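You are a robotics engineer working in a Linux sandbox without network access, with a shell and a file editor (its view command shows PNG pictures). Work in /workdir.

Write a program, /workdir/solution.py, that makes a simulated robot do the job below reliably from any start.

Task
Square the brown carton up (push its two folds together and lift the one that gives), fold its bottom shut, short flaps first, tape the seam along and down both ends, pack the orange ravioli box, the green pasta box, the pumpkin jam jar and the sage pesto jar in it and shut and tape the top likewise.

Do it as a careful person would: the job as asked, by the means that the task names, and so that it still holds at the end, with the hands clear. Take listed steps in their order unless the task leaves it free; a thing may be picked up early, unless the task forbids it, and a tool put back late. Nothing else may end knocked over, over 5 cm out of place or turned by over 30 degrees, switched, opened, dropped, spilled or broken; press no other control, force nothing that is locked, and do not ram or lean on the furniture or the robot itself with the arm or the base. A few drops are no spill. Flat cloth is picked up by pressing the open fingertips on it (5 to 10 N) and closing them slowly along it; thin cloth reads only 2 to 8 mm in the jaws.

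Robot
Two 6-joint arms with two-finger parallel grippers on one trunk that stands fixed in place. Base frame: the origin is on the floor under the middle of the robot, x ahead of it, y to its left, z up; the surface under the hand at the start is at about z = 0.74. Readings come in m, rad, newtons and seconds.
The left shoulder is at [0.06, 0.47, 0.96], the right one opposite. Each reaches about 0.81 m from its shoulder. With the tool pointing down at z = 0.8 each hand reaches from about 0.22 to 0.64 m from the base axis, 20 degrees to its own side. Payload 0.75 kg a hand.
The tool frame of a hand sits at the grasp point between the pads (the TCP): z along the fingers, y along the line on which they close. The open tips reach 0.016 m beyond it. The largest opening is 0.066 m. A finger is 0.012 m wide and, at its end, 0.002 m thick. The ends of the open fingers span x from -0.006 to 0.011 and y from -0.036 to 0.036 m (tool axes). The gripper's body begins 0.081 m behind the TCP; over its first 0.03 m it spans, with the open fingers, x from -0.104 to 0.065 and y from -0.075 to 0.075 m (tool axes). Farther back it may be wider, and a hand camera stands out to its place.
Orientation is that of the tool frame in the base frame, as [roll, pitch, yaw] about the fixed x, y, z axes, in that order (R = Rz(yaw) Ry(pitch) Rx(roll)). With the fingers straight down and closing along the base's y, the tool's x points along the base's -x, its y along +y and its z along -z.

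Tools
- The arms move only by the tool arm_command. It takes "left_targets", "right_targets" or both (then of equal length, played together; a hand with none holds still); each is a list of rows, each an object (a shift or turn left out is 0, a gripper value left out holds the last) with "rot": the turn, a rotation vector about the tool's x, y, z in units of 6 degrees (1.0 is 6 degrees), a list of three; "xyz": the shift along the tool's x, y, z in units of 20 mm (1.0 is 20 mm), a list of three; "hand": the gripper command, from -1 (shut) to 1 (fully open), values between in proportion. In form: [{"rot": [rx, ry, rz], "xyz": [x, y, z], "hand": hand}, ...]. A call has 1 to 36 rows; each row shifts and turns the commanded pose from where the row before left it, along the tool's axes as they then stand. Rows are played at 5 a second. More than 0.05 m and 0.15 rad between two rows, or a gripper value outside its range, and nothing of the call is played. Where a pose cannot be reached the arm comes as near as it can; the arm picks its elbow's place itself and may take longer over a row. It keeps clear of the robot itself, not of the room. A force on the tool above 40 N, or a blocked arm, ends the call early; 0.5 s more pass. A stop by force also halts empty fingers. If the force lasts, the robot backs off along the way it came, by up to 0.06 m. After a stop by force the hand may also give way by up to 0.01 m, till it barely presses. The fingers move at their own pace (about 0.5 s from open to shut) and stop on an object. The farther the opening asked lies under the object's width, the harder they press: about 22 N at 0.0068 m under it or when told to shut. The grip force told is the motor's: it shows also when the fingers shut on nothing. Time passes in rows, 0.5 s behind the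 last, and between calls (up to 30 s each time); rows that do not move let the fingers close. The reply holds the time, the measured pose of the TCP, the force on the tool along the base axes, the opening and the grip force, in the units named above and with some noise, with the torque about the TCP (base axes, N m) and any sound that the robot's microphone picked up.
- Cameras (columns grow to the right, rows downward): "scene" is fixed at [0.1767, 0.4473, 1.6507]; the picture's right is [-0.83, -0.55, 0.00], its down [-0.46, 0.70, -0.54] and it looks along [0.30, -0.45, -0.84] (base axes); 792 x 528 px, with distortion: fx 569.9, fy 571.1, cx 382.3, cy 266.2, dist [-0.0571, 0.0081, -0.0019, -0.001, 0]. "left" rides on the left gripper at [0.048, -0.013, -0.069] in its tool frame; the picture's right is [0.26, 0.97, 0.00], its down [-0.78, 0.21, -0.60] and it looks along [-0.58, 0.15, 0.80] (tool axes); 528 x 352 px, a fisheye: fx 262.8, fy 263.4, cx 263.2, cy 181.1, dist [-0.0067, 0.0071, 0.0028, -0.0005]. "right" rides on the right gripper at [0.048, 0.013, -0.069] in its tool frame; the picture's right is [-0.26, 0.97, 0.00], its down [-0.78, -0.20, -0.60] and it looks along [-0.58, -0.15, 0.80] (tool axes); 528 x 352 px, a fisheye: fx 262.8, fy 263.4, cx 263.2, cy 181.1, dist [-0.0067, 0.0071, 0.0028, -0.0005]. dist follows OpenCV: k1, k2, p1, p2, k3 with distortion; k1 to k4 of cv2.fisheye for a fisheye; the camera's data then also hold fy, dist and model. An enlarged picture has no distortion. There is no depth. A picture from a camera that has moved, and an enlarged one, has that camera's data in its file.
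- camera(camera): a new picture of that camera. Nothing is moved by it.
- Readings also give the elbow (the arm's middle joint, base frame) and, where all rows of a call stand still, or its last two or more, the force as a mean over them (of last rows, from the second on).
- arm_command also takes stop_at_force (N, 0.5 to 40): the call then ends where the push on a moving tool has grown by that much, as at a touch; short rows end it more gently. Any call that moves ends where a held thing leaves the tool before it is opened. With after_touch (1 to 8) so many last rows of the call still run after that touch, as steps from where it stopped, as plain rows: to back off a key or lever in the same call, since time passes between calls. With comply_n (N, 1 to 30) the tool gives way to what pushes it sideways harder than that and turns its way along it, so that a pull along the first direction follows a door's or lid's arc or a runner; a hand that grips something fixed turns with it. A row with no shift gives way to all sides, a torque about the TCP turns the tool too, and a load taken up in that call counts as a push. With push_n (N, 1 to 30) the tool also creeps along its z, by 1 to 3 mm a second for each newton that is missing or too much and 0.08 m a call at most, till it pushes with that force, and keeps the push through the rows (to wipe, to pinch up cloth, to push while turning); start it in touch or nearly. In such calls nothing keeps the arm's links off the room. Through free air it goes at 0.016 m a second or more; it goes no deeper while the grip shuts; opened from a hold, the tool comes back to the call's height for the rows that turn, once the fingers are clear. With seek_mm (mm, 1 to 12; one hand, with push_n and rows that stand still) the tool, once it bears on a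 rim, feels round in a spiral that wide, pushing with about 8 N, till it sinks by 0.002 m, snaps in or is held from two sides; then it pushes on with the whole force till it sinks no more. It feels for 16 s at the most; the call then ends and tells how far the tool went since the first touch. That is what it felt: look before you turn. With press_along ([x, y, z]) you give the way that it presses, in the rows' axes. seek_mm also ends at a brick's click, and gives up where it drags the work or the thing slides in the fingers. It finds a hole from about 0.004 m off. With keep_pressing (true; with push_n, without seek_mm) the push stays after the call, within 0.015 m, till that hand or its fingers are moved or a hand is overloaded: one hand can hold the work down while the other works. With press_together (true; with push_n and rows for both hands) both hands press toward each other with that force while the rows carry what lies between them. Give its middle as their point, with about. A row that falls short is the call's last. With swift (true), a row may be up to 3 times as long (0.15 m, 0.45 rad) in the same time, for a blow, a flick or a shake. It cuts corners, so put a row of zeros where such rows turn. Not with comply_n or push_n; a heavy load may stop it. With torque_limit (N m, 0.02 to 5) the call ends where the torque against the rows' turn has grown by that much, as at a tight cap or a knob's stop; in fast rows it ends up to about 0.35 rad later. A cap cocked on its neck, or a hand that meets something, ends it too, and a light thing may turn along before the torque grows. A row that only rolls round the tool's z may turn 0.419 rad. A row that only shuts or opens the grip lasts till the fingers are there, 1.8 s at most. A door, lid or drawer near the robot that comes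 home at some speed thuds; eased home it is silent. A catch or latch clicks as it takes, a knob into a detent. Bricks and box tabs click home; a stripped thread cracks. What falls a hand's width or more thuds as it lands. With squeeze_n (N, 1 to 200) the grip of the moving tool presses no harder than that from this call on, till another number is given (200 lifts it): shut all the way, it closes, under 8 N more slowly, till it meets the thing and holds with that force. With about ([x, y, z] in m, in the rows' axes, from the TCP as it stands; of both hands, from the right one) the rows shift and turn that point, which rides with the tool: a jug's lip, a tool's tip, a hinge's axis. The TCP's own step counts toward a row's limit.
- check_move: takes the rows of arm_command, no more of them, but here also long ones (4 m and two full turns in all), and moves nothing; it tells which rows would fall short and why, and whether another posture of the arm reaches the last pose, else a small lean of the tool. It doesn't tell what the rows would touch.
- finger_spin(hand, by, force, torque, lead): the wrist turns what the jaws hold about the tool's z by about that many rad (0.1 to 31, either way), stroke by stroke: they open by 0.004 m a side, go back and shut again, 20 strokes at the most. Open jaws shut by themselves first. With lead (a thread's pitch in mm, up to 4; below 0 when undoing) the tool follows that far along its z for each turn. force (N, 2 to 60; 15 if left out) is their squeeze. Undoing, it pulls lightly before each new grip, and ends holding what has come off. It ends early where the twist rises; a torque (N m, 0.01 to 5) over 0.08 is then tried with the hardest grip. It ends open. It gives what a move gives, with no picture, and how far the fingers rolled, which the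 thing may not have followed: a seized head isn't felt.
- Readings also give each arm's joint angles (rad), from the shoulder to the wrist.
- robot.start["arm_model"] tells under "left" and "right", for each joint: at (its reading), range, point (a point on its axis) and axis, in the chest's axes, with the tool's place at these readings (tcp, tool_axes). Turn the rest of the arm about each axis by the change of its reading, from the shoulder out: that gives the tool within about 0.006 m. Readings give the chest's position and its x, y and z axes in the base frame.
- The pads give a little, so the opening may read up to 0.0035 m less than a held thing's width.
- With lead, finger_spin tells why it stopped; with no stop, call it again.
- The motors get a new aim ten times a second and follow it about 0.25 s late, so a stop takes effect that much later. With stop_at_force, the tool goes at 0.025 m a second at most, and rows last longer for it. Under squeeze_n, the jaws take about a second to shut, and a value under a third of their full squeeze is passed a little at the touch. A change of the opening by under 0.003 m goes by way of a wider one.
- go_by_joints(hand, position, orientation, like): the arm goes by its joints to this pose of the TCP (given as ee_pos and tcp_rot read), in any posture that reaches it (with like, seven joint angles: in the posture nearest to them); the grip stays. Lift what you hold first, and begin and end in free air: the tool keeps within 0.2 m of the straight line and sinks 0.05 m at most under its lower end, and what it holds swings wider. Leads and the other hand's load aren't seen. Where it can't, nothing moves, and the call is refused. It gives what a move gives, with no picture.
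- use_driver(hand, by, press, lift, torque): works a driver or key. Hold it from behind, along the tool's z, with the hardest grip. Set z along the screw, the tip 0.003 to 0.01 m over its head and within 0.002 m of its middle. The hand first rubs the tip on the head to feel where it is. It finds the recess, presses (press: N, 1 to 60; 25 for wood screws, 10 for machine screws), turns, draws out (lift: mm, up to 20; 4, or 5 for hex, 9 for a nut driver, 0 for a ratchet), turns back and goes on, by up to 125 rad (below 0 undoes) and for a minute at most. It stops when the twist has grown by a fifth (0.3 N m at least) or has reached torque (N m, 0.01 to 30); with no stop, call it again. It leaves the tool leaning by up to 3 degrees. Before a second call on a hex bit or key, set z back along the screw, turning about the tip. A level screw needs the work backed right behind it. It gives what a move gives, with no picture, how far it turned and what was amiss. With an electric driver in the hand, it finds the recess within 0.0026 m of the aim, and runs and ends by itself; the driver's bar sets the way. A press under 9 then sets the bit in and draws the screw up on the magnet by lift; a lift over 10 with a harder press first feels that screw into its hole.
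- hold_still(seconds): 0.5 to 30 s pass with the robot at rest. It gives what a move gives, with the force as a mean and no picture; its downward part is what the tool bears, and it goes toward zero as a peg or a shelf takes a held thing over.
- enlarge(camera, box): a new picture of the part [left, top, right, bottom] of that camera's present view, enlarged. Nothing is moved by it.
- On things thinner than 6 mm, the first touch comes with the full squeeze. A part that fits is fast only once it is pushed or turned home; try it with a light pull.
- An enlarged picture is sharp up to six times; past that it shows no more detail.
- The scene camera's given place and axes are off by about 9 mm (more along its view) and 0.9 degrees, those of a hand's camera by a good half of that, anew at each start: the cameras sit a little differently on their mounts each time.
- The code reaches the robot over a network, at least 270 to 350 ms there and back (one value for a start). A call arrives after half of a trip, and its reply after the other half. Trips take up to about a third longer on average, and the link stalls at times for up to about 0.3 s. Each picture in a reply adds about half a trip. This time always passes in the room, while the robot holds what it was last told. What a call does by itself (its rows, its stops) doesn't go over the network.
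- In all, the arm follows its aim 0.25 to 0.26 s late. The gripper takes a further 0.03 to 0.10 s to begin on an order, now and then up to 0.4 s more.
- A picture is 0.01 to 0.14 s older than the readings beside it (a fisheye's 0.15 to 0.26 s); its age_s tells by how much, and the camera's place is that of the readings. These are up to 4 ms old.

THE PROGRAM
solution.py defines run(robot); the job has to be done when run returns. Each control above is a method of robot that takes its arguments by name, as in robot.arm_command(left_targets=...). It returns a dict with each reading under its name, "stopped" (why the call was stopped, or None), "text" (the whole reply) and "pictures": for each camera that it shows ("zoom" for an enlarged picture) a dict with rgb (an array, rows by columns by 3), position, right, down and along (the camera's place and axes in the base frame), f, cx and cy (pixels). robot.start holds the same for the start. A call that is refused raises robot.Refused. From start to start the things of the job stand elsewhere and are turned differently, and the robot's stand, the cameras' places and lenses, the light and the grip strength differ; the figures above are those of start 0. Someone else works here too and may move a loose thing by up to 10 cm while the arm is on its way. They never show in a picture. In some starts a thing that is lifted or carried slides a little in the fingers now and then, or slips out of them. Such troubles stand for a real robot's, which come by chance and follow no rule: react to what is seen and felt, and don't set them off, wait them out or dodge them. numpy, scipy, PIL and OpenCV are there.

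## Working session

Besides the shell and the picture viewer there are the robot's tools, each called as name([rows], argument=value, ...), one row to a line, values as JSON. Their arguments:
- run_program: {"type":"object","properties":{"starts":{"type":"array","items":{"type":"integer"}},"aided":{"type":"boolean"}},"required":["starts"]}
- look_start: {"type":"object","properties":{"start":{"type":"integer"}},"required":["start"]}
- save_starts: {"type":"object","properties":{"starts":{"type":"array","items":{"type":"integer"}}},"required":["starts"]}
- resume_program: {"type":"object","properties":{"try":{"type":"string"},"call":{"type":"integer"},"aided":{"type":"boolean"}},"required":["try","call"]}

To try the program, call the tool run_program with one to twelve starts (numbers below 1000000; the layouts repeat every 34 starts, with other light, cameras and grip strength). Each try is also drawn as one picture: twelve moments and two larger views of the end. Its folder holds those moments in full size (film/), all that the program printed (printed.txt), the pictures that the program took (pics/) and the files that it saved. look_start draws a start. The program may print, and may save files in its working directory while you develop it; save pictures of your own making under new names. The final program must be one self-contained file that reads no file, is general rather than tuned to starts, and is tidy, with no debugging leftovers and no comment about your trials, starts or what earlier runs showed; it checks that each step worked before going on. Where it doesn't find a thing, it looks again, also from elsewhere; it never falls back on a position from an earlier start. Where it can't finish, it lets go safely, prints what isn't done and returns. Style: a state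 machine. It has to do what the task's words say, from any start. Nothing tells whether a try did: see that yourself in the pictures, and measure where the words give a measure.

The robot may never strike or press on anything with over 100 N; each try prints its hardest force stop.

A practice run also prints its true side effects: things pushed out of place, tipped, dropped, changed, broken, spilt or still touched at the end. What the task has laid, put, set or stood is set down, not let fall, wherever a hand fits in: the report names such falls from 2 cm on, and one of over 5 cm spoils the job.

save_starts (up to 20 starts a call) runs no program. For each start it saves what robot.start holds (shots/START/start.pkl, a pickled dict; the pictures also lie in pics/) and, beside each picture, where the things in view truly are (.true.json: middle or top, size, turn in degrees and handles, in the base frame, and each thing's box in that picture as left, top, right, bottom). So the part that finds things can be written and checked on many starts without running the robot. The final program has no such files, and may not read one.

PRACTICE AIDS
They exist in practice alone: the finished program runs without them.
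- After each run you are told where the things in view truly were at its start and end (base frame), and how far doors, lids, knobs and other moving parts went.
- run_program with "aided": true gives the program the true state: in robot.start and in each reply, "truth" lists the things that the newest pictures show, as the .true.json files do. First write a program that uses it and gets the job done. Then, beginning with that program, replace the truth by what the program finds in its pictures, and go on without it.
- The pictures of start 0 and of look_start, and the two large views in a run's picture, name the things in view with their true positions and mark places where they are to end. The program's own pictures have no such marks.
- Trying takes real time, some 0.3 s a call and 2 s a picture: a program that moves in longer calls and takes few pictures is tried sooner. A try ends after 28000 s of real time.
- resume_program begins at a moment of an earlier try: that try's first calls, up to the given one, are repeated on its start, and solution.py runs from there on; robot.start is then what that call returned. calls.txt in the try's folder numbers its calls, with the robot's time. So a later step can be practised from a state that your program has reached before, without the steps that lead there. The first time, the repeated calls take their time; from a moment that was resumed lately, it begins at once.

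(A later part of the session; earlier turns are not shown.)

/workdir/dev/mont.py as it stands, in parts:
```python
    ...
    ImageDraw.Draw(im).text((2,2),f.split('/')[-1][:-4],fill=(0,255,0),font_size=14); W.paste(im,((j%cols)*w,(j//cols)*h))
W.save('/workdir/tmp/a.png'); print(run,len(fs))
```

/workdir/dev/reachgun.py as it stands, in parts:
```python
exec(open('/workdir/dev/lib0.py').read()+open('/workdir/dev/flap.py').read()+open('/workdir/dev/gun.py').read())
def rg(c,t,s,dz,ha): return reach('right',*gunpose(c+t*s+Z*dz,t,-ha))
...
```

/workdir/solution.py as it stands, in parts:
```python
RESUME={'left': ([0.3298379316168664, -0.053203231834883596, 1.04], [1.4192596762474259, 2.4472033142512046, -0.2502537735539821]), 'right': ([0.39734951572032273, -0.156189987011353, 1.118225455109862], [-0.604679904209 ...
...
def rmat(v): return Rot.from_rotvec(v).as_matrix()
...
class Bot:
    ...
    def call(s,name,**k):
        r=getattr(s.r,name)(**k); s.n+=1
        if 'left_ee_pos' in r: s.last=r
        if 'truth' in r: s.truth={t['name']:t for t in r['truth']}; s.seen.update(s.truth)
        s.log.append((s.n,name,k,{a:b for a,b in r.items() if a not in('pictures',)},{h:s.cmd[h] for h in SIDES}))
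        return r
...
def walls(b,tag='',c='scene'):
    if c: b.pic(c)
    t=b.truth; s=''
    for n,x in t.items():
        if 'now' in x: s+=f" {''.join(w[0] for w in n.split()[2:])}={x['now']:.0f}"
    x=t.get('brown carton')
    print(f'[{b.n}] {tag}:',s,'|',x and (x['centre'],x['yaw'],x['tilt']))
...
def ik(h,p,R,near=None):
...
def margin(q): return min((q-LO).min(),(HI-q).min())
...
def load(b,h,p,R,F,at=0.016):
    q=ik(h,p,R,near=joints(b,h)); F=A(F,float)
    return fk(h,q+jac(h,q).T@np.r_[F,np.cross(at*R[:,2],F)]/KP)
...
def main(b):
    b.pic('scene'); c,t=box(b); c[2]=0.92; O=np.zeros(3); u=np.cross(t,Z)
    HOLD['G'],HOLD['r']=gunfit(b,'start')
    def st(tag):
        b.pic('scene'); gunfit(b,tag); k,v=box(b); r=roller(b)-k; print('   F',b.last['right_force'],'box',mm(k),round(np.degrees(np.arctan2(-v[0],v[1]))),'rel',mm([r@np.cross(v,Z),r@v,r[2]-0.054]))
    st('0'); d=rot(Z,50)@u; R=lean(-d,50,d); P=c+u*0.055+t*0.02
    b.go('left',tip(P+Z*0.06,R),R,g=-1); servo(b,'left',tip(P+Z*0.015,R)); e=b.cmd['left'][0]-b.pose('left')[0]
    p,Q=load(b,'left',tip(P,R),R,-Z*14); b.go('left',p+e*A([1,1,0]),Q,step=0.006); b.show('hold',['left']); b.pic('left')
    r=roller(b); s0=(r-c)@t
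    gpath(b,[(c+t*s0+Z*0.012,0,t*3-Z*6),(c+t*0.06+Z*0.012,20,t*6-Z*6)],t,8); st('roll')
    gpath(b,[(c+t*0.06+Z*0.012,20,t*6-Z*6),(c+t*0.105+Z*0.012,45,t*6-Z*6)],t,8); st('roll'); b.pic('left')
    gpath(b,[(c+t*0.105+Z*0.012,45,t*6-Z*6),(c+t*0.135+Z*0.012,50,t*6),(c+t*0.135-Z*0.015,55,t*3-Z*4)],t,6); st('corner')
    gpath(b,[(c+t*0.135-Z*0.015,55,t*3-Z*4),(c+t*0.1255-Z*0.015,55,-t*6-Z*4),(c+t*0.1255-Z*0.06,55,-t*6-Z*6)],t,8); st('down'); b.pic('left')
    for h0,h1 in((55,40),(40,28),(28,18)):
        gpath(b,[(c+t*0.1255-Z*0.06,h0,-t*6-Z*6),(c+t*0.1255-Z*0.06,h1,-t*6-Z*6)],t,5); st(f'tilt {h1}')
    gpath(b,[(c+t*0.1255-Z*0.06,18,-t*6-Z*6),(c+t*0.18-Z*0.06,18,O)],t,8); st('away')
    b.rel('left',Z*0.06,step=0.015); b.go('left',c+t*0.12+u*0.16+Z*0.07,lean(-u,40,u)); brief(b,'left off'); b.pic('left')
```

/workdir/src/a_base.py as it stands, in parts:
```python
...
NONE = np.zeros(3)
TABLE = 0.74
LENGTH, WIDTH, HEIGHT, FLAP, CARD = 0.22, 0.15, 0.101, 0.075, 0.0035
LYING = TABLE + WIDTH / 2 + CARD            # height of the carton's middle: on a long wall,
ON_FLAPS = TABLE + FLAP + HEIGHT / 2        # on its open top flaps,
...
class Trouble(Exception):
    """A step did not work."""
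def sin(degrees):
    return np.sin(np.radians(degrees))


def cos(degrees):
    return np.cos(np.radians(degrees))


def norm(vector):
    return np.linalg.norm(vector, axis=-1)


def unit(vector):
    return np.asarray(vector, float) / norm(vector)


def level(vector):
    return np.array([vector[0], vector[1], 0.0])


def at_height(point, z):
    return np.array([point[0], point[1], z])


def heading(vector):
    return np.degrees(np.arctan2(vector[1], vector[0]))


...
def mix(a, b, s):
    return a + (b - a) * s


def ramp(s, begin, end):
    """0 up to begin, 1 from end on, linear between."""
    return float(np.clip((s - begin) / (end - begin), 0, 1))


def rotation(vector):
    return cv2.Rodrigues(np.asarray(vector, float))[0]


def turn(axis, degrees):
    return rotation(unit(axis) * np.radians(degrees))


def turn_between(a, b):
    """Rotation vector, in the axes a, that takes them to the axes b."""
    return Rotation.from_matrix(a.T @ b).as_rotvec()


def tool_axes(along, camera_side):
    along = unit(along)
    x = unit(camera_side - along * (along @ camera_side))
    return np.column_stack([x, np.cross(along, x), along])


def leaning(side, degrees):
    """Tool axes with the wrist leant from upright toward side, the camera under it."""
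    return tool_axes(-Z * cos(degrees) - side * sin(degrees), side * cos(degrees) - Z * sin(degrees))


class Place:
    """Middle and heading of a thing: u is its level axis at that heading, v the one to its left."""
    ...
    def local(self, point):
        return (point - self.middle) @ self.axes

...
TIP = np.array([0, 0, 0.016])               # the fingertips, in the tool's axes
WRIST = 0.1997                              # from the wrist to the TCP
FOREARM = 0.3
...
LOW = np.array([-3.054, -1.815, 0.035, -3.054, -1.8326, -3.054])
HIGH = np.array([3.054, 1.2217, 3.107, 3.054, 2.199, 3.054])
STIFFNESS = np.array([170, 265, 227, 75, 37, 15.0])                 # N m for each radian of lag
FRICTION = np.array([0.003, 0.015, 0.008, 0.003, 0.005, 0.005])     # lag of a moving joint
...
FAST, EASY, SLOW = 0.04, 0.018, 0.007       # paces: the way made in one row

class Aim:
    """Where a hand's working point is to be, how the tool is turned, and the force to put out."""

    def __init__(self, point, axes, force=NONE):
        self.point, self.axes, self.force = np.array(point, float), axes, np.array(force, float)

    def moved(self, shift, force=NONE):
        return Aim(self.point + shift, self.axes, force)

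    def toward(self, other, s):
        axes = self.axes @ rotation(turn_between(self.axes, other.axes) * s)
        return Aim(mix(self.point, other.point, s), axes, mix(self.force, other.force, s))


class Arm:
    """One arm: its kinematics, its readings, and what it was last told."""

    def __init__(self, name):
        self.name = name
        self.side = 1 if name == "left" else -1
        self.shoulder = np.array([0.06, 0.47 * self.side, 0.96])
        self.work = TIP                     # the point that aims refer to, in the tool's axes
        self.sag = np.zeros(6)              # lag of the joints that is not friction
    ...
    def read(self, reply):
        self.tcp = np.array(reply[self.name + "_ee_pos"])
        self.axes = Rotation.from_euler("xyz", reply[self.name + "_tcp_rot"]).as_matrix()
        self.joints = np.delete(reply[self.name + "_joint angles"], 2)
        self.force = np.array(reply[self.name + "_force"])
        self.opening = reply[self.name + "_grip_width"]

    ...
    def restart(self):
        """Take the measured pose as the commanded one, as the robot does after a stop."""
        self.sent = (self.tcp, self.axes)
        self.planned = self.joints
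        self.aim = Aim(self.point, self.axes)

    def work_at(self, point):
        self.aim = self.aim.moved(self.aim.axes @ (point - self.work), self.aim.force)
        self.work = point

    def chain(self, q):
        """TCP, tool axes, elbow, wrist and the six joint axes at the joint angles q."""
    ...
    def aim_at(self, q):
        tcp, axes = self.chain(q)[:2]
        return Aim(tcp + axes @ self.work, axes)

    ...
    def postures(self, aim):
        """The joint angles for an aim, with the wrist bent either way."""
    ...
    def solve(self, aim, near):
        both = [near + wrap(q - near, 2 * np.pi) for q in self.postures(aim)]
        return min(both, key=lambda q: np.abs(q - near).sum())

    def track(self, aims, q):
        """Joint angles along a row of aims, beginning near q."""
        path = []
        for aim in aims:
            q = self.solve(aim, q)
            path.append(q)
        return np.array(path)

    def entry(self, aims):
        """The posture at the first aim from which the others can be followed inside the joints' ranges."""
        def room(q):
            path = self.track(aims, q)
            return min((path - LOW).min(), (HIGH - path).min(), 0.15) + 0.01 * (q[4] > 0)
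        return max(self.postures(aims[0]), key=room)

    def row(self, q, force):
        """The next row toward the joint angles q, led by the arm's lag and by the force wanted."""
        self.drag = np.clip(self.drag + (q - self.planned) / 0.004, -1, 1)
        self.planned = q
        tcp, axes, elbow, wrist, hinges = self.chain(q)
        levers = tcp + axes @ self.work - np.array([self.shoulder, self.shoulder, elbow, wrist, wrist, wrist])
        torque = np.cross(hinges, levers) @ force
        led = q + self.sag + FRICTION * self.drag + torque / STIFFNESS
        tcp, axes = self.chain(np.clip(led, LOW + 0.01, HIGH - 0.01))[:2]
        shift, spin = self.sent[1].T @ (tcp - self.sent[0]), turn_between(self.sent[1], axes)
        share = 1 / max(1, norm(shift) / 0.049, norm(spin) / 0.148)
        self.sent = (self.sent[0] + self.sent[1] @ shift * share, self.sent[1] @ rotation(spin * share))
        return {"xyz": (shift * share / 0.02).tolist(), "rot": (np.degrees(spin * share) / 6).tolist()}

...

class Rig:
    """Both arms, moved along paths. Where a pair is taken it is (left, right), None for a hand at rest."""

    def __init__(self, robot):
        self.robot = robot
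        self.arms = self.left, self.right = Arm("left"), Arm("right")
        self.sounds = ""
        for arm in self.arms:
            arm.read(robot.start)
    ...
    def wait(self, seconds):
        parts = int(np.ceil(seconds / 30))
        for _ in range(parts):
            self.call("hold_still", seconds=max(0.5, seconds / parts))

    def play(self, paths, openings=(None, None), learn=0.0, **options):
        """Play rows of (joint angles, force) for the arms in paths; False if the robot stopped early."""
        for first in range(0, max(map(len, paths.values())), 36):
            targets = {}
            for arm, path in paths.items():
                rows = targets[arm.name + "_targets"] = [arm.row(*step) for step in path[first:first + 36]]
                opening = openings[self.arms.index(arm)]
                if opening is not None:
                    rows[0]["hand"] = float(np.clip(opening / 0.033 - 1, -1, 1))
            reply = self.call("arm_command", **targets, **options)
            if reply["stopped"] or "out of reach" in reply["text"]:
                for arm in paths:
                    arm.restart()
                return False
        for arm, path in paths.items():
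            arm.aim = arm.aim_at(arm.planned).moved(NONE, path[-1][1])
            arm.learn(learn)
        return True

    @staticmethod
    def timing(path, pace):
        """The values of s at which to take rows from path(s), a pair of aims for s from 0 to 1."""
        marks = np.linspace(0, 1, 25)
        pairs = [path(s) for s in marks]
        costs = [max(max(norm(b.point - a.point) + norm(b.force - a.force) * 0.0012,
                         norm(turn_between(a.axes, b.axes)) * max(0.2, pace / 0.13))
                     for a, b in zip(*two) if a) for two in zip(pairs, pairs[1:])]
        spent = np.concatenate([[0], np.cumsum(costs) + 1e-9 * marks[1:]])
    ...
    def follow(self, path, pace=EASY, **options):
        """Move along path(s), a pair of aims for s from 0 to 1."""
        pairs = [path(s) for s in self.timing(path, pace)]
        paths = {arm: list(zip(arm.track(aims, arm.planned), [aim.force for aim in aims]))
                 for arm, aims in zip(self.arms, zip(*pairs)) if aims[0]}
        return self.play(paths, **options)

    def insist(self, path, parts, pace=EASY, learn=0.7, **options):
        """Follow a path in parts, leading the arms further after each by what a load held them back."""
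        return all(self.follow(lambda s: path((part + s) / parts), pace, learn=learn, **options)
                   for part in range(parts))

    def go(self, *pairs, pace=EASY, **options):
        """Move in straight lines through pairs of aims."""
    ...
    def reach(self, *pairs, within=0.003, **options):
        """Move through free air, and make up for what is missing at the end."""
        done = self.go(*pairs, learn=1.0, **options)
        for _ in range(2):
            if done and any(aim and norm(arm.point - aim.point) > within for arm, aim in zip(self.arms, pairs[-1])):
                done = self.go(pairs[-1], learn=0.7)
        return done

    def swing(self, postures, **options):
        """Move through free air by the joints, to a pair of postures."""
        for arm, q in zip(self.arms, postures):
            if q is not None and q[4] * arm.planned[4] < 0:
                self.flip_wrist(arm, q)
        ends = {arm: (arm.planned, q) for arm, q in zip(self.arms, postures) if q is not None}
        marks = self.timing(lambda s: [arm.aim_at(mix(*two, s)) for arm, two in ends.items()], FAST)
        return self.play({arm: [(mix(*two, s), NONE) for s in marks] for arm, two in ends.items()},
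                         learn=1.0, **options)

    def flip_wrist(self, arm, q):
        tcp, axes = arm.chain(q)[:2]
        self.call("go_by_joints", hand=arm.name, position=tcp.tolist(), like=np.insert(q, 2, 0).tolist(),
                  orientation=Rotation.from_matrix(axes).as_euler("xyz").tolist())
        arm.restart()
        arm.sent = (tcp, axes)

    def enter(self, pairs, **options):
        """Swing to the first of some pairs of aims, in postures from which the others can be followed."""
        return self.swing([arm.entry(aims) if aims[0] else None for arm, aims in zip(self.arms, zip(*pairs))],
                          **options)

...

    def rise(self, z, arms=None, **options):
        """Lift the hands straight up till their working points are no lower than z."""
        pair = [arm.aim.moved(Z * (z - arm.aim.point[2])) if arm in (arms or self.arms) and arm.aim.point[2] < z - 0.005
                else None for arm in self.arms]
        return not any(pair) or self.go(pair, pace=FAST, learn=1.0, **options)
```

```bash
cd /workdir; python3 - <<'E'
s=open('src/a_base.py').read()
old=s[s.index("    def row(self, q, force):"):s.index("class Rig:")]
new='''    def jacobian(self, q):
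        """How the working point shifts and the tool turns with each joint."""
        tcp, axes, elbow, wrist, hinges = self.chain(q)
        levers = tcp + axes @ self.work - np.array([self.shoulder, self.shoulder, elbow, wrist, wrist, wrist])
        return np.hstack([np.cross(hinges, levers), hinges]).T

    def row(self, q, aim):
        """The next row toward the joint angles q, led by the arm's lag and by the force of the aim."""
        self.drag = np.clip(self.drag + (q - self.planned) / 0.004, -1, 1)
        self.planned, self.aim = q, aim
        led = q + self.sag + FRICTION * self.drag + aim.force @ self.jacobian(q)[:3] / STIFFNESS
        tcp, axes = self.chain(np.clip(led, LOW + 0.01, HIGH - 0.01))[:2]
        shift, spin = self.sent[1].T @ (tcp - self.sent[0]), turn_between(self.sent[1], axes)
        share = 1 / max(1, norm(shift) / 0.049, norm(spin) / 0.148)
        self.sent = (self.sent[0] + self.sent[1] @ shift * share, self.sent[1] @ rotation(spin * share))
        row = {"xyz": (shift * share / 0.02).tolist(), "rot": (np.degrees(spin * share) / 6).tolist()}
        if aim.opening is not None:
            row["hand"] = float(np.clip(2 * aim.opening / OPEN - 1, -1, 1))
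        return row

    def learn(self, gain):
        """Lead the joints further by what the arm fell short of its plan."""
        goal, weights = self.aim_at(self.planned), np.array([1, 1, 1, 0.2, 0.2, 0.2])
        miss = weights * np.concatenate([goal.point - self.point, self.axes @ turn_between(self.axes, goal.axes)])
        slope = weights[:, None] * self.jacobian(self.planned)
        step = np.linalg.solve(slope.T @ slope + 0.02 ** 2 * np.eye(6), slope.T @ miss)
        self.sag = np.clip(self.sag + gain * step, -0.1, 0.1)


'''
s=s.replace(old,new)
old=s[s.index("class Aim:"):s.index("class Arm:")]
new='''class Aim:
    """Where a hand's working point is to be, how the tool is turned, the force to put out, and the opening."""

    def __init__(self, point, axes, force=NONE, opening=None):
        self.point, self.axes, self.force = np.array(point, float), axes, np.array(force, float)
        self.opening = opening

    def moved(self, shift, force=NONE):
        return Aim(self.point + shift, self.axes, force, self.opening)

    def opened(self, opening):
        return Aim(self.point, self.axes, self.force, opening)

    def toward(self, other, s):
        axes = self.axes @ rotation(turn_between(self.axes, other.axes) * s)
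        return Aim(mix(self.point, other.point, s), axes, mix(self.force, other.force, s), other.opening)


'''
s=s.replace(old,new)
old=s[s.index("    def play(self"):s.index("    @staticmethod")]
new='''    def play(self, paths, learn=0.0, **options):
        """Play rows of (joint angles, aim) for the arms in paths; False if the robot stopped early."""
        for first in range(0, max(map(len, paths.values())), 36):
            targets = {arm.name + "_targets": [arm.row(*step) for step in path[first:first + 36]]
                       for arm, path in paths.items()}
            reply = self.call("arm_command", **targets, **options)
            if reply["stopped"] or "out of reach" in reply["text"]:
                for arm in paths:
                    arm.restart()
                return False
        for arm in paths:
            arm.learn(learn)
        return True

'''
s=s.replace(old,new)
s=s.replace('''        paths = {arm: list(zip(arm.track(aims, arm.planned), [aim.force for aim in aims]))
                 for arm, aims in zip(self.arms, zip(*pairs)) if aims[0]}
        return self.play(paths, **options)''','''        return self.play({arm: list(zip(arm.track(aims, arm.planned), aims))
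                          for arm, aims in zip(self.arms, zip(*pairs)) if aims[0]}, **options)''')
old=s[s.index("    def swing(self"):s.index("    def flip_wrist")]
new='''    def swing(self, postures, openings=(None, None)):
        """Move through free air by the joints, to a pair of postures."""
        for arm, q in zip(self.arms, postures):
            if q is not None and q[4] * arm.planned[4] < 0:
                self.flip_wrist(arm, q)
        moves = [(arm, arm.planned, q, opening) for arm, q, opening in zip(self.arms, postures, openings)
                 if q is not None]
        marks = self.timing(lambda s: [arm.aim_at(mix(begin, end, s)) for arm, begin, end, _ in moves], FAST)
        return self.play({arm: [(q, arm.aim_at(q).opened(opening)) for q in mix(begin, end, marks[:, None])]
                          for arm, begin, end, opening in moves}, learn=1.0)

'''
s=s.replace(old,new)
old=s[s.index("    def enter(self"):s.index("    def rise(self")]
new='''    def enter(self, *pairs):
        """Swing to the first of some pairs of aims, in postures from which the others can be followed."""
        return self.swing([arm.entry(aims) if aims[0] else None for arm, aims in zip(self.arms, zip(*pairs))],
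                          [aim and aim.opening for aim in pairs[0]])

    def grip(self, arm, opening, rows=4, **options):
        return self.play({arm: [(arm.planned, arm.aim.opened(opening))] * rows}, **options)

'''
s=s.replace(old,new)
s=s.replace("WRIST = 0.1997 ","OPEN = 0.066\nWRIST = 0.1997 ")
s=s.replace("self.aim = self.aim.moved(self.aim.axes @ (point - self.work), self.aim.force)","self.aim = self.aim.moved(self.aim.axes @ (point - self.work), self.aim.force)")
open('src/a_base.py','w').write(s)
E
cat > src/c_moves.py <<'E'


# ------------------------------------------------------------------------------- hands on the carton

CLEAR = 1.03                                # fingertips this high pass over everything on the table
SQUEEZE = 12
HALF = LENGTH / 2 + CARD                    # from the carton's middle to the outside of an end wall


def lifted(pair, height):
    return [aim and aim.moved(Z * height) for aim in pair]


def raised(pair, z=CLEAR):
    return [aim and aim.moved(Z * max(0, z - aim.point[2])) for aim in pair]


def samples(path, count=12):
    return [path(s) for s in np.linspace(0, 1, count + 1)]


def diagonal(angle):
    """Distance between the two folds of the flat carton when its corners have opened to an angle."""
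    return np.sqrt(LENGTH ** 2 + WIDTH ** 2 + 2 * LENGTH * WIDTH * cos(angle))


def on_folds(fold, v, angle, tilt, force):
    """Both hands on the folds of a carton opened to an angle, its left fold lifted by a tilt."""
    slope = angle - tilt
    left = fold + Z * (LENGTH * sin(tilt) + 0.008 * ramp(angle, 40, 90))
    right = at_height(fold - v * (LENGTH * cos(tilt) + WIDTH * cos(slope) + 0.011),
                      TABLE + CARD + WIDTH * sin(slope) - mix(0.006, 0.014, ramp(angle, 10, 60)))
    push = unit(left - right) * force
    return (Aim(left, leaning(v, max(19, slope - 33)), -push, 0.04),
            Aim(right, leaning(-v, max(15, tilt - 30)), push, 0.04))


def clamp(middle, frame, tilts, gap=0.0, force=0.0, dip=0.0, opening=0.05):
    """Both hands against the end walls.

    The frame's columns are the line of the two fingertips, the carton's long axis, and the side
    toward which the wrists are tilted. A dip turns the hands about one fingertip.
    """
    line, axis, back = frame.T
    pair = []
    for side, tilt in zip((1, -1), tilts):
        axes = tool_axes(-side * axis * cos(tilt) - back * sin(tilt), -back)
        point = middle + side * axis * (HALF + gap + 0.006 * abs(sin(tilt)))
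        pivot, dipped = point - line * opening / 2, turn(side * back, dip)
        pair.append(Aim(pivot + dipped @ (point - pivot), dipped @ axes, -side * axis * force, opening))
    return pair


def on_flap(hinge, inward, angle, radius, off):
    """A point off the outer face of a flap that is folded inward from upright by an angle."""
    return hinge + radius * (Z * cos(angle) + inward * sin(angle)) + off * (Z * sin(angle) - inward * cos(angle))


def on_short_flaps(box, angle, off, radius=0.04):
    pair = []
    for side in (1, -1):
        lean = mix(30, 17, ramp(angle, 90, 145))
        axes = tool_axes(-Z * cos(lean) - side * box.v * sin(lean) + 0.15 * box.u, -box.u)
        hinge = box.point(0.008, side * LENGTH / 2, HEIGHT / 2 - CARD)
        pair.append(Aim(on_flap(hinge, -side * box.v, angle, radius, off), axes, opening=0.0))
    return pair


def on_long_flaps(box, angle, off):
    """One left fingertip on the far flap, and opposite it both right fingertips on the near one."""
    radius = mix(0.06, 0.05, ramp(angle, 30, 90))
    far = box.point(WIDTH / 2 + 0.034, mix(0.015, 0.035, ramp(angle, 60, 90)), HEIGHT / 2)
    near = box.point(-WIDTH / 2, 0.015, HEIGHT / 2)
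    return (Aim(on_flap(far, -box.u, angle, radius, off), leaning(box.v, 50), opening=OPEN),
            Aim(on_flap(near, box.u, angle, radius, off), leaning(-box.u, 43), opening=OPEN))


def astride_seam(box, angle, off, force=0.0):
    """The left fingertips on both long flaps, near the left end of the seam."""
    radius = 0.052
    point = box.point(0, 0.07, HEIGHT / 2 + radius * cos(angle) + off)
    return Aim(point, leaning(box.v, 42), -Z * force, min(OPEN, WIDTH - 2 * radius * sin(angle))), None


def beside_seam(box, off, force=0.0):
    """The shut left fingers on the far flap, leant out of the tape gun's way."""
    point = box.point(0.052, 0.02, HEIGHT / 2 + CARD + off)
    return Aim(point, leaning(turn(Z, 50) @ box.u, 50), -Z * force, 0.0), None


class Hold:
    """How the tape gun sits in the right hand: its axes and its roller's middle, in the tool's axes."""

    def __init__(self, axes, roller):
        self.axes, self.roller = axes, np.array(roller, float)

    def aim(self, box, along, up, rake, push=0.0, lift=0.0):
        """The roller over the seam, up from the carton's top; the handle is raked forward by an angle."""
        nose = -Z * cos(rake) - box.v * sin(rake)
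        gun = np.column_stack([nose, np.cross(-box.u, nose), -box.u])
        point = box.point(0, along, HEIGHT / 2 + CARD + up)
        return None, Aim(point, gun @ self.axes.T, box.v * push + Z * lift)
E
cat > src/d_job.py <<'E'


# ----------------------------------------------------------------------------------------- the job

ROLLER = 0.012
GUN_GRIP = np.array([-0.05, -0.0167, 0])    # on the handle, in the gun's axes
GUN_ROLLER = np.array([0.1415, -0.0505, 0])


class Job:
    """The state machine. Each state is a method that returns the name of the next one."""

    def __init__(self, robot):
        self.rig = Rig(robot)
        self.left, self.right = self.rig.arms
        self.eyes = Eyes(self.rig)
        self.state = "survey"
        self.box = None

    def step(self):
        self.state = getattr(self, self.state)()

    def park(self):
        self.rig.rise(CLEAR)
        self.rig.enter([Aim([0.27, 0.42 * arm.side, 1.05], leaning(-X, 0), opening=OPEN) for arm in self.rig.arms])

    def work_place(self, z):
        return Place(at_height(self.spot, z), 45)

    # Squaring the carton up

    def survey(self):
        self.park()
        self.flat = self.eyes.flat_carton()
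        self.board = self.eyes.board()
        self.gun = None
        self.spot = choose_spot(self.flat, self.board)
        return "square_up"

    def square_up(self):
        rig, flat = self.rig, self.flat
        axes = leaning(flat.v, 19), leaning(-flat.v, 15)
        beside = [Aim(flat.point(0, side * (0.185 + gap), 0.012), hand, opening=0.04)
                  for side, gap, hand in zip((1, -1), (0.014, 0.018), axes)]
        rig.enter(raised(beside, 0.92), beside)
        rig.reach(lifted(beside, 0.02), beside, pace=0.025)
        rig.go([aim.moved(-0.012 * Z, -3 * Z) for aim in beside], pace=SLOW)
        left, right = self.left.point, self.right.point + 0.002 * Z
        right = right + flat.v * ((left - right) @ flat.v - 0.378)
        rig.go((Aim(left, axes[0], -2 * Z), Aim(right, axes[1], 3 * flat.v)), pace=SLOW)
        rig.go((Aim(left, axes[0], -17 * flat.v - 2 * Z), Aim(right, axes[1], 19 * flat.v)), pace=SLOW)
        left, right = self.left.point, self.right.point
        span = (left - right) @ flat.v
        self.note("span", span)
        for height in (0.02, 0.04, 0.06, 0.08, 0.1):
            point = right + Z * height + flat.v * (span - np.sqrt(span ** 2 - height ** 2))
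            push = unit(left - point)
            rig.go((Aim(left, axes[0], -17 * push - 2 * Z), Aim(point, axes[1], 19 * push)), pace=0.004)
            given = span - norm(self.left.point - self.right.point)
            self.note("given", given, self.right.point[2] - right[2], self.left.force, self.right.force)
            if given > 0.006:
                break
        else:
            raise Trouble("the carton did not open")
        angle = np.interp(given, 0.37 - diagonal(np.arange(90)), np.arange(90))
        fold = at_height(self.left.point, left[2])

        def opening(s):
            now = mix(angle, 140, s)
            return on_folds(fold, flat.v, now, 55 * ramp(now, 50, 140), mix(12, 3, ramp(now, 10, 40)))
        rig.follow(lambda s: opening(0.6 * s), 0.012)
        self.note("mid")
        rig.insist(lambda s: opening(0.6 + 0.4 * s), 2, 0.012, learn=0.5)
        self.note("deep", norm(self.left.point - self.right.point))
        rig.wait(50)
        rig.follow(lambda s: on_folds(fold, flat.v, mix(140, 99, s), mix(55, 14, s), 2 * (1 - s)), 0.012)
        self.note("back")
        rig.go((self.left.aim.moved(0.012 * flat.v - 0.01 * Z), self.right.aim.moved(-0.03 * flat.v)), pace=0.005)
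        rig.go((self.left.aim.moved(0.04 * flat.v + 0.04 * Z), self.right.aim.moved(-0.04 * flat.v + 0.04 * Z)),
               learn=1.0)
        self.box = Place(at_height(fold - flat.v * (HALF + 0.004), LYING), flat.yaw)
        return "stand_up"

    def carry(self, path, count=1):
        """Take the carton between both hands along path(s, gap, force), and let it go."""
        rig = self.rig
        rig.rise(CLEAR)
        wide = path(0, 0.03, 0)
        rig.enter(raised(wide), wide, *samples(lambda s: path(s, 0, 0), 24))
        rig.reach(wide, path(0, 0.015, 0), pace=0.025)
        rig.go(path(0, -0.002, 0), path(0, -0.002, SQUEEZE), pace=SLOW)
        self.note("clamped", norm(self.left.point - self.right.point))
        rig.follow(lambda s: path(0.9 * s, -0.002, SQUEEZE))
        self.note("carried", norm(self.left.point - self.right.point))
        rig.follow(lambda s: path(0.9 + 0.1 * s, -0.002, SQUEEZE), SLOW)
        self.note("down", self.left.point, self.right.point)
        rig.go(path(1, 0, 0), path(1, 0.03, 0), pace=SLOW, learn=1.0)

    def stand_up(self):
        self.park()
        box, goal = self.eyes.carton(self.box), self.work_place(ON_FLAPS)
        high = Place(at_height(goal.middle, 0.925), 5)

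        def path(s, gap, force):
            there, turned, down = ramp(s, 0.08, 0.35), ramp(s, 0.65, 0.88), ramp(s, 0.82, 1)
            middle = at_height(mix(box.middle, high.middle, there),
                               mix(mix(box.middle[2], high.middle[2], ramp(s, 0, 0.25)), ON_FLAPS - 0.003, down))
            frame = turn(Z, mix(mix(box.yaw, high.yaw, there), goal.yaw, turned)) @ turn(Y, 90 * ramp(s, 0.3, 0.68))
            tilt = mix(40, 20, there)
            return clamp(middle, frame, (mix(tilt, 35, turned), mix(tilt, -5, turned)), gap, force, 22 * turned)
        self.carry(path)
        self.box = goal
        return "line_up"

    def shift(self, goal):
        """Move the standing carton to a goal, unless it stands there."""
        self.park()
        box = self.box = self.eyes.carton(self.box)
        if box.near(goal, 0.015, 6):
            return

        def path(s, gap, force):
            place = box.toward(goal, ramp(s, 0.1, 0.9))
            return clamp(place.point(up=0.012 * min(ramp(s, 0, 0.1), ramp(s, 1, 0.9))), place.axes, (42, 42), gap, force,
                         opening=OPEN)
        self.carry(path)
        self.park()
        self.box = self.eyes.carton(goal)

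    def line_up(self):
        self.shift(self.work_place(self.box.middle[2]))
        return "fold_short_flaps"

    # Shutting one end

    def fold_short_flaps(self):
        rig, box = self.rig, self.box
        deepest, seconds = (145, 10) if box.middle[2] > 0.83 else (132, 50)
        outside = on_short_flaps(box, 0, 0.028)
        rig.enter(raised(outside), outside, *samples(lambda s: on_short_flaps(box, deepest * s, 0)))
        rig.reach(outside, pace=0.025)
        rig.insist(lambda s: on_short_flaps(box, deepest * ramp(s, 0.1, 1), mix(0.028, 0.004, ramp(s, 0, 0.15))), 3, 0.009,
                   learn=0.6)
        self.note("bent")
        rig.wait(seconds)
        rig.follow(lambda s: on_short_flaps(box, mix(deepest, 80, s), 0.004 + 0.02 * s * s), 0.012, learn=1.0)
        return "fold_long_flaps"

    def fold_long_flaps(self):
        rig = self.rig
        self.park()
        box = self.box = self.eyes.carton(self.box)
        outside = on_long_flaps(box, 0, 0.028)
        rig.enter(raised(outside), outside, *samples(lambda s: on_long_flaps(box, 90 * s, 0)))
        rig.reach(outside, pace=0.025)
        rig.insist(lambda s: on_long_flaps(box, 90 * ramp(s, 0.1, 1), mix(0.028, 0.004, ramp(s, 0, 0.25))), 6, 0.009)
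        self.note("folded")
        rig.wait(8)
        rig.follow(lambda s: on_long_flaps(box, mix(90, 45, s), 0.004 + 0.025 * s * s), 0.012, learn=1.0)
        return "fetch_gun"

    def fetch_gun(self):
        rig, right = self.rig, self.right
        self.park()
        self.box = self.eyes.carton(self.box)
        gun = self.gun = self.eyes.gun()
        grip = Aim(gun.point(*GUN_GRIP) - Z * (TIP[2] + 0.001), leaning(gun.u, 0), opening=0.05)
        posture = right.postures(grip.moved(0.16 * Z))[0]
        posture[5] = min(posture[5] % (2 * np.pi), 3.0)
        rig.swing((None, posture), (None, 0.05))
        self.gun_grip = grip = Aim(grip.point, right.aim.axes, opening=0.05)
        rig.reach((None, grip.moved(0.05 * Z)), pace=0.025)
        rig.reach((None, grip))
        rig.grip(right, 0.0, 5)
        rig.go((None, grip.moved(0.26 * Z).opened(None)), learn=1.0)
        self.note("gun up", right.opening)
        return "hold_flaps"

    def hold_flaps(self):
        rig, box = self.rig, self.box
        above = astride_seam(box, 50, 0.02)
        rig.enter(raised(above), above, astride_seam(box, 90, 0))
        rig.reach(above)
        rig.insist(lambda s: astride_seam(box, mix(50, 90, ramp(s, 0.2, 1)), mix(0.02, 0.007, ramp(s, 0, 0.3))), 3, SLOW)
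        rig.go(astride_seam(box, 90, 0.007, 8), pace=SLOW)
        return "tape_start"

    def tape_start(self):
        rig, box = self.rig, self.box
        hold = self.hold = self.eyes.gun_in_hand()
        self.right.work_at(hold.roller)
        wall = -HALF - ROLLER
        rig.enter(hold.aim(box, wall - 0.06, 0.02, -15))
        hold = self.hold = self.eyes.gun_in_hand()
        self.right.work_at(hold.roller)
        rig.reach(hold.aim(box, wall - 0.03, -0.055, -20), hold.aim(box, wall - 0.015, -0.055, -20))
        rig.go(hold.aim(box, wall, -0.055, -20), hold.aim(box, wall, -0.055, -20, 7), pace=SLOW)
        self.note("on wall")
        rig.go(hold.aim(box, wall, -0.005, -20, 7, 4), hold.aim(box, wall, 0.03, -15, 2, 6),
               hold.aim(box, wall + 0.03, 0.03, -5, 5, 4), hold.aim(box, wall + 0.03, ROLLER, -5, 4, -6), pace=SLOW)
        self.note("on top")
        rig.go(hold.aim(box, -0.05, ROLLER, 0, 6, -6), hold.aim(box, -0.01, ROLLER, 0, 6, -6),
               hold.aim(box, -0.01, ROLLER, 0, 2, -6), pace=SLOW)
        return "hold_beside"

    def hold_beside(self):
        rig, box = self.rig, self.box
        rig.go((self.left.aim.moved(0.05 * Z), None), pace=0.012, learn=1.0)
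        self.note("left off")
        rig.reach(beside_seam(box, 0.05), beside_seam(box, 0.015))
        rig.go(beside_seam(box, 0.004), beside_seam(box, 0.004, 14), pace=SLOW)
        return "tape_end"

    def tape_end(self):
        rig, box, hold = self.rig, self.box, self.hold
        wall = HALF + ROLLER
        rig.go(hold.aim(box, 0.0, ROLLER, 3, 6, -6), hold.aim(box, 0.06, ROLLER, 20, 6, -6),
               hold.aim(box, 0.105, ROLLER, 42, 6, -6), pace=0.009)
        self.note("at end")
        rig.go(hold.aim(box, wall + 0.012, ROLLER, 50, 6, 0), hold.aim(box, wall + 0.012, -0.015, 52, 3, -4), pace=SLOW)
        self.note("round")
        rig.go(hold.aim(box, wall, -0.015, 52, -6, -4), hold.aim(box, wall, -0.06, 52, -6, -6), pace=SLOW)
        self.note("down")
        return "cut"

    def cut(self):
        rig, box, hold = self.rig, self.box, self.hold
        wall = HALF + ROLLER
        for rake in (40, 28, 16):
            rig.go(hold.aim(box, wall, -0.06, rake, -6, -6), pace=SLOW)
            self.note("rake", rake)
        rig.go(hold.aim(box, wall + 0.04, -0.05, 16), pace=SLOW)
        self.note("away")
        return "return_gun"


def choose_spot(flat, board):
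    x = np.clip(flat.middle[0] - 0.02, 0.34, 0.42)
    corners = np.array([board.point(a * 0.1, b * 0.15) for a in (-1, 1) for b in (-1, 1)])
    for y in np.arange(-0.125, -0.2, -0.005):
        place = Place([x, y, TABLE], 45)
        own = np.array([place.point(a * 0.0785, b * HALF) for a in (-1, 1) for b in (-1, 1)])
        if max(max((corners @ n).min() - (own @ n).max(), (own @ n).min() - (corners @ n).max())
               for n in (place.u, place.v, board.u, board.v)) > 0.015:
            break
    return place.middle
E
cat > dev/aid.py <<'E'


# ---- development only
import pickle, base64
np.set_printoptions(precision=3, suppress=True, linewidth=200)
LOG=[]; SNAP=[]; TRUTH={}; SEEN={}; COUNT=[0]
def mm(p): return (np.array(p)*1000).round().astype(int)
def pack(o):
    if isinstance(o,(Place,Aim,Hold)) or type(o).__name__ in globals().get('PLAIN',()): return {'__c':type(o).__name__,**{k:pack(v) for k,v in vars(o).items()}}
    if isinstance(o,dict): return {k:pack(v) for k,v in o.items()}
    if isinstance(o,(list,tuple)): return type(o)(pack(v) for v in o)
    return o
def unpack(o):
    if isinstance(o,dict) and '__c' in o:
        x=object.__new__(globals()[o['__c']]); vars(x).update({k:unpack(v) for k,v in o.items() if k!='__c'}); return x
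    if isinstance(o,dict): return {k:unpack(v) for k,v in o.items()}
    if isinstance(o,(list,tuple)): return type(o)(unpack(v) for v in o)
    return o
def memory(job):
    own=lambda o:pack({k:v for k,v in vars(o).items() if not isinstance(v,(Rig,Arm,Eyes)) and k!='robot'})
    return pickle.dumps({'job':own(job),'eyes':own(job.eyes),'left':own(job.left),'right':own(job.right),'n':COUNT[0],'seen':SEEN})
_call=Rig.call
def call(self,control,**k):
    r=_call(self,control,**k); COUNT[0]+=1
    if 'truth' in r and r.get('pictures'): TRUTH.clear(); TRUTH.update({t['name']:t for t in r['truth']}); SEEN.update(TRUTH)
    LOG.append((COUNT[0],control,{a:b for a,b in k.items() if not a.endswith('targets')},{a:b for a,b in r.items() if a!='pictures'},{a.name:(a.aim.point,a.point,a.sag) for a in self.arms}))
    odd=[l[:140] for l in r['text'].split('\n') if l and not l.startswith(('left_','right_','chest','clock','stopped: None','stopped: no','stops so far','pic'))]
    if control in('arm_command','go_by_joints') and (odd or r['stopped']): print('  !',COUNT[0],[o for o in odd if not o.startswith('stopped')],(r['stopped'] or '')[:90])
    if 'clock' in r: self.clock=r['clock']
    return r
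Rig.call=call
def true_box():
    T=TRUTH; g=lambda k:T.get('brown carton'+k); W=[np.array(g(k)['centre']) if g(k) else None for k in('',' back wall',' left wall',' right wall')]
    if all(w is None for w in W): return None
    if g('') and g('')['tilt']<30 or g('') and g('')['tilt']>150: v=turn(Z,g('')['yaw'])@-X
    elif W[2] is not None and W[3] is not None: v=unit(level(W[2]-W[3]))
    elif g(''): v=turn(Z,g('')['yaw'])@-X
    else:
        k=[k for k in(' back wall',' left wall',' right wall') if g(k)][0]; v=unit(level(np.array(g(k)['centre'])-g(k)['pivot'])+1e-9)
        if k!=' back wall': v=np.cross(Z,v)
    if v@[-0.4,0.9,0]<0: v=-v
    if W[2] is not None and W[3] is not None: c=(W[2]+W[3])/2
    elif W[0] is not None and W[1] is not None: c=(W[0]+W[1])/2
    else: return None
    return Place(c,heading(v)-90)
def status():
    s=''.join(f" {''.join(w[0] for w in n.split()[2:])}={x['now']:.0f}" for n,x in sorted(TRUTH.items()) if 'now' in x and (abs(x['now'])>1.5) and 'back wall' not in n and 'right wall' not in n)
    b=true_box(); k=TRUTH.get('brown carton',{})
    return s+(f" | {mm(b.middle)} {b.yaw:.0f}" if b else ' | ?')+f" t{k.get('tilt')}"
def note(self,tag,*v):
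    if tag not in globals().get('QUIET',()) and self.state in globals().get('WATCH',(self.state,)):
        self.rig.call('camera',camera='scene')
        print(f"[{COUNT[0]}] {tag}",*[mm(x) if np.abs(x).max()<2 else np.round(x) for x in v],status(),'e',*[mm(a.point-a.aim.point) for a in self.rig.arms],gunline(self))
def gunline(self):
    if self.right.work is TIP or np.allclose(self.right.work,TIP) or 'red tape gun' not in TRUTH: return ''
    h=true_hold(self.right); b=true_box() or self.box; r=self.right.tcp+self.right.axes@h.roller
    return f"roller {mm(b.local(r)-Z*0.054)} slip {mm(h.roller-self.right.work)}"
def true_hold(arm):
    g=TRUTH['red tape gun']; p,R=arm.tcp,arm.axes; c=R.T@(np.array(g['centre'])-p); hd=R.T@(np.array(g['handles'][0])-p); d=unit(c-hd)
    G=turn(Z,180)@rotation(Y*np.arctan2(d[2],d[0]))@np.diag([-1.,1,-1]); G=G@rotation(Z*(np.arcsin(d@G[:,1])-np.arctan2(0.0167,0.0893)))
    return Hold(G,(c+hd)/2+G@(GUN_ROLLER-[-0.0446,-0.0083,0]))
Job.note=note
def run(robot):
    job=Job(robot); SEEN.update({t['name']:t for t in robot.start.get('truth',[])}); job.rig.clock=robot.start['clock']
    if 'RESUME' in globals():
        m=pickle.loads(base64.b64decode(RESUME)); COUNT[0]=m['n']; SEEN.update(m['seen'])
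        for k,o in(('job',job),('eyes',job.eyes),('left',job.left),('right',job.right)): vars(o).update(unpack(m[k]))
    if 'JUMP' in globals(): job.state=JUMP
    try:
        while job.state and not (job.state==globals().get('STOP') and SNAP):
            SNAP.append((COUNT[0],job.state,memory(job))); was=job.state; job.step()
            print(f'== {was} done [{COUNT[0]}] {job.rig.clock:.0f}s',status())
        SNAP.append((COUNT[0],job.state,memory(job)))
    except Trouble as t: print('TROUBLE',t)
    finally: pickle.dump({'log':LOG,'snap':SNAP},open('log.pkl','wb'))
E
cat > dev/truth_eyes.py <<'E'


class Eyes:
    def __init__(self, rig): self.rig=rig
    def snap(self,c='scene'): self.rig.call('camera',camera=c)
    def flat_carton(self):
        self.snap(); t=SEEN['brown carton']; p=Place(at_height(t['centre'],TABLE),t['yaw']+90); return Place(p.point(0,-0.075),p.yaw)
    def board(self):
        t=SEEN['gift board']; return Place(at_height(t['centre'],TABLE),t['yaw'])
    def carton(self,guess):
        self.snap(); b=true_box()
        if b is None: print('carton unseen'); return guess
        print('   carton',mm(b.middle),round(b.yaw),'off',mm(b.middle-guess.middle),round(b.yaw-guess.yaw),status())
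        return Place(at_height(b.middle,guess.middle[2]),b.yaw)
    def gun(self):
        self.snap('right'); t=SEEN['red tape gun']; return Place(t['centre'],t['yaw'])
    def gun_in_hand(self):
        for c in('scene','right','left'):
            self.snap(c)
            if 'red tape gun' in TRUTH: h=true_hold(self.rig.right); print('   hold',mm(h.roller)); return h
        print('gun unseen'); return Hold(turn(Z,180)@turn(Y,47)@np.diag([-1.,1,-1]),[0.137,0.044,0.135])
E
cat > mk <<'E'
#!/usr/bin/env python3
# mk [-r RUN STATE[:k]] [-s STOP] [-j JUMP] [-w watch,states] [-t] extra files...
import sys,glob,pickle,py_compile,os,base64
os.chdir('/workdir'); a=sys.argv[1:]; head=''; eyes='src/b_eyes.py'
while a and a[0].startswith('-'):
    o=a.pop(0)
    if o=='-r':
        run=sorted(glob.glob(f'runs/{a.pop(0)}*'))[-1]; name,_,k=a.pop(0).partition(':')
        n,st,m=[s for s in pickle.load(open(run+'/log.pkl','rb'))['snap'] if s[1]==name][int(k or 0)]
        head+=f'RESUME={base64.b64encode(m)!r}\n'; print('resume',run,'call',n); open('tmp/resume','w').write(f'{run} {n}')
    if o=='-s': head+=f'STOP={a.pop(0)!r}\n'
    if o=='-j': head+=f'JUMP={a.pop(0)!r}\n'
    if o=='-w': head+=f'WATCH={a.pop(0).split(",")!r}\n'
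    if o=='-t': eyes='dev/truth_eyes.py'
open('solution.py','w').write(''.join(open(f).read() for f in['src/a_base.py',eyes,'src/c_moves.py','src/d_job.py','dev/aid.py']+a)+head)
py_compile.compile('solution.py',doraise=True)
E
cat > dev/fake.py <<'E'
# dry run of solution.py against a kinematic stand-in: fake.py START... | fake.py -r
import sys,glob,pickle,runpy,os,json,io,contextlib,numpy as np
sys.path.insert(0,'/workdir/dev'); import lib0 as L
from scipy.spatial.transform import Rotation as Rot
class Fake:
    class Refused(Exception): pass
    def __init__(s,a):
        log=[]
        if a=='-r':
            run,n=open('/workdir/tmp/resume').read().split(); log=[e for e in pickle.load(open(f'/workdir/{run}/log.pkl','rb'))['log'] if e[0]<=int(n)]; a=run.split('start')[-1]
        s.st=st=int(a); s.start=pickle.load(open(f'/workdir/shots/{st%34}/start.pkl','rb')); s.pics=dict(s.start['pictures']); s.T={}
        for f in glob.glob(f'/workdir/shots/{st%34}/pics/*.true.json'): s.T.update({t['name']:t for t in json.load(open(f))['things']})
        for e in log: s.start.update(e[3]); s.T.update({t['name']:t for t in e[3].get('truth',[])})
        s.start['truth']=list(s.T.values()); s.r=dict(s.start); s.clock=0; s.n=0; s.said=set()
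        s.P={h:(np.array(s.r[h+'_ee_pos']),Rot.from_euler('xyz',s.r[h+'_tcp_rot']).as_matrix()) for h in L.SIDES}
        s.q={h:np.array(s.r[h+'_joint angles'])[[0,1,3,4,5,6]] for h in L.SIDES}
    def reply(s,dt=0.4,**k):
        s.clock+=dt; r=dict(s.r,text='',stopped=None,clock=s.clock,pictures={}); r.update(k)
        for h in L.SIDES:
            r[h+'_ee_pos']=s.P[h][0].tolist(); r[h+'_tcp_rot']=Rot.from_matrix(s.P[h][1]).as_euler('xyz').tolist(); q=s.q[h].tolist(); r[h+'_joint angles']=q[:2]+[0]+q[2:]
        return r
    def say(s,key,*t):
        if key not in s.said: s.said.add(key); print('FAKE',s.st,*key,*t,file=sys.__stdout__)
    def arm_command(s,**k):
        s.n+=1; st=sys._getframe(1)
        while st and st.f_code.co_name!='step': st=st.f_back
        st=st.f_locals['self'].state if st else ''
        for i in range(36):
          for h in L.SIDES:
            rows=k.get(h+'_targets',[])
            if i<len(rows):
                row=rows[i]; d=np.array(row['xyz'])*0.02; w=np.radians(6)*np.array(row['rot']); p,R=s.P[h]
                if np.linalg.norm(d)>0.05 or np.linalg.norm(w)>0.15: s.say((st,h,'step'),d,w)
                s.P[h]=(p+R@d,R@L.rmat(w)); q=L.ik(h,*s.P[h],near=s.q[h])
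                if L.reach(h,*s.P[h])>0.592: s.say((st,h,'reach'),round(L.reach(h,*s.P[h]),3),(s.P[h][0]*1000).round())
                if q is not None:
                    if L.margin(q)<0.03: s.say((st,h,'limit'),q.round(2))
                    if np.abs(q-s.q[h]).max()>0.6: s.say((st,h,'jump'),s.q[h].round(2),q.round(2))
                    s.q[h]=q
        return s.reply(0.85+0.2*max(len(k.get(h+'_targets',[])) for h in L.SIDES))
    def go_by_joints(s,hand,position,orientation,like):
        s.P[hand]=(np.array(position),Rot.from_euler('xyz',orientation).as_matrix()); s.q[hand]=np.delete(like,2); s.say((hand,'flip',s.n),s.q[hand].round(2)); return s.reply(4)
    def camera(s,camera): return s.reply(pictures={camera:s.pics[camera]})
    def enlarge(s,camera,box): return s.reply(pictures={'zoom':s.pics[camera]})
    def hold_still(s,seconds): return s.reply(seconds)
os.chdir('/workdir/tmp')
for a in sys.argv[1:]:
    F=Fake(a); G=runpy.run_path('/workdir/solution.py')['run'].__globals__ if 0 else {}
    exec(compile(open('/workdir/solution.py').read(),'solution.py','exec'),G); exec(open('/workdir/dev/fake_eyes.py').read(),G); G['FAKE']=F
    with contextlib.redirect_stdout(io.StringIO()) as o: G['run'](F)
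    print('FAKE',a,'done',round(F.clock),'s',F.n,'calls',o.getvalue().strip().split('\n')[-1][:60])
E
cat > dev/fake_eyes.py <<'E'
Job.note=lambda *a:None
def _flat(self):
    t=FAKE.T.get('brown carton',{'centre':[.45,-.13,0],'yaw':-90}); p=Place(at_height(t['centre'],TABLE),t['yaw']+90); return Place(p.point(0,-0.075),p.yaw)
def _board(self): t=FAKE.T.get('gift board',{'centre':[.5,.22,0],'yaw':0}); return Place(at_height(t['centre'],TABLE),t['yaw'])
Eyes.flat_carton=_flat; Eyes.board=_board; Eyes.carton=lambda self,g,*a,**k:g
Eyes.gun=lambda self:Place([0.45,-0.48,0.769],12)
Eyes.gun_in_hand=lambda self,*a:Hold(turn(Z,180)@turn(Y,47)@np.diag([-1.,1,-1]),[0.137,0.044,0.135])
E
./mk -t -s return_gun && python3 dev/fake.py 14 0 1 8 19 23 24 30 2>&1 | cut -c1-170
```

```text
FAKE 14 survey right reach 0.6 [ 354.  -25. 1025.]
FAKE 14 done 249 s 77 calls == cut done [81] 249s  | ? tNone
FAKE 0 square_up left reach 0.595 [490.  41. 937.]
FAKE 0 square_up left limit [ 0.73  1.21  0.47  0.28  1.28 -1.02]
FAKE 0 stand_up right reach 0.594 [ 529. -239.  872.]
FAKE 0 stand_up right limit [ 0.15  1.2   0.59  1.04  1.97 -0.46]
FAKE 0 line_up right reach 0.6 [ 536. -245.  901.]
FAKE 0 line_up right limit [ 0.14  1.21  0.47  1.08  2.03 -0.37]
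FAKE 0 fold_short_flaps right reach 0.597 [ 529. -223. 1033.]
FAKE 0 done 250 s 78 calls == cut done [82] 250s  | ? tNone
FAKE 1 done 250 s 77 calls == cut done [81] 250s  | ? tNone
FAKE 8 square_up left reach 0.596 [471.  18. 940.]
FAKE 8 square_up left limit [ 0.79  1.21  0.47  0.26  1.25 -0.89]
FAKE 8 stand_up right reach 0.595 [ 531. -239.  874.]
FAKE 8 stand_up right limit [ 0.15  1.2   0.58  1.04  1.97 -0.46]
FAKE 8 line_up right reach 0.6 [ 536. -245.  902.]
FAKE 8 line_up right limit [ 0.14  1.21  0.47  1.08  2.03 -0.37]
FAKE 8 fold_short_flaps right reach 0.597 [ 529. -223. 1033.]
FAKE 8 done 249 s 78 calls == cut done [82] 249s  | ? tNone
FAKE 19 stand_up right reach 0.593 [ 535. -299.  874.]
FAKE 19 stand_up right limit [ 0.04  1.21  0.53  1.    2.07 -0.5 ]
FAKE 19 line_up right reach 0.597 [ 539. -300.  910.]
FAKE 19 line_up right limit [ 0.05  1.03  0.47  1.14  2.19 -0.25]
FAKE 19 fold_short_flaps left reach 0.593 [ 358. -107.  964.]
FAKE 19 fold_long_flaps left reach 0.6 [ 361. -107.  982.]
FAKE 19 done 250 s 77 calls == cut done [81] 250s  | ? tNone
FAKE 23 square_up left reach 0.592 [333. -84. 955.]
FAKE 23 square_up left limit [ 1.21  1.19  0.55  0.02  0.95 -0.05]
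FAKE 23 done 251 s 77 calls == cut done [81] 251s  | ? tNone
FAKE 24 stand_up left jump [ 0.95  0.55  1.75  2.36  0.12 -2.41] [ 0.96  0.48  1.72  1.3   0.06 -1.36]
FAKE 24 stand_up right reach 0.595 [ 575. -344. 1001.]
FAKE 24 stand_up right limit [ 0.12  1.21  0.61  1.02  1.98 -0.49]
FAKE 24 line_up right reach 0.6 [ 538. -260.  902.]
FAKE 24 line_up right limit [ 0.11  1.21  0.47  1.07  2.05 -0.38]
FAKE 24 fold_short_flaps right reach 0.593 [ 529. -238. 1033.]
FAKE 24 fold_long_flaps left reach 0.6 [ 366.  -81. 1031.]
FAKE 24 done 251 s 77 calls == cut done [81] 251s  | ? tNone
FAKE 30 square_up left reach 0.596 [477.  64. 927.]
FAKE 30 square_up left limit [ 0.69  1.21  0.47  0.33  1.43 -1.52]
FAKE 30 stand_up left reach 0.596 [456.  32. 990.]
FAKE 30 stand_up right limit [ 0.7   0.16  2.77  2.79  0.67 -3.04]
FAKE 30 line_up right reach 0.594 [ 509. -245. 1050.]
FAKE 30 done 253 s 78 calls == cut done [82] 253s  | ? tNone
```

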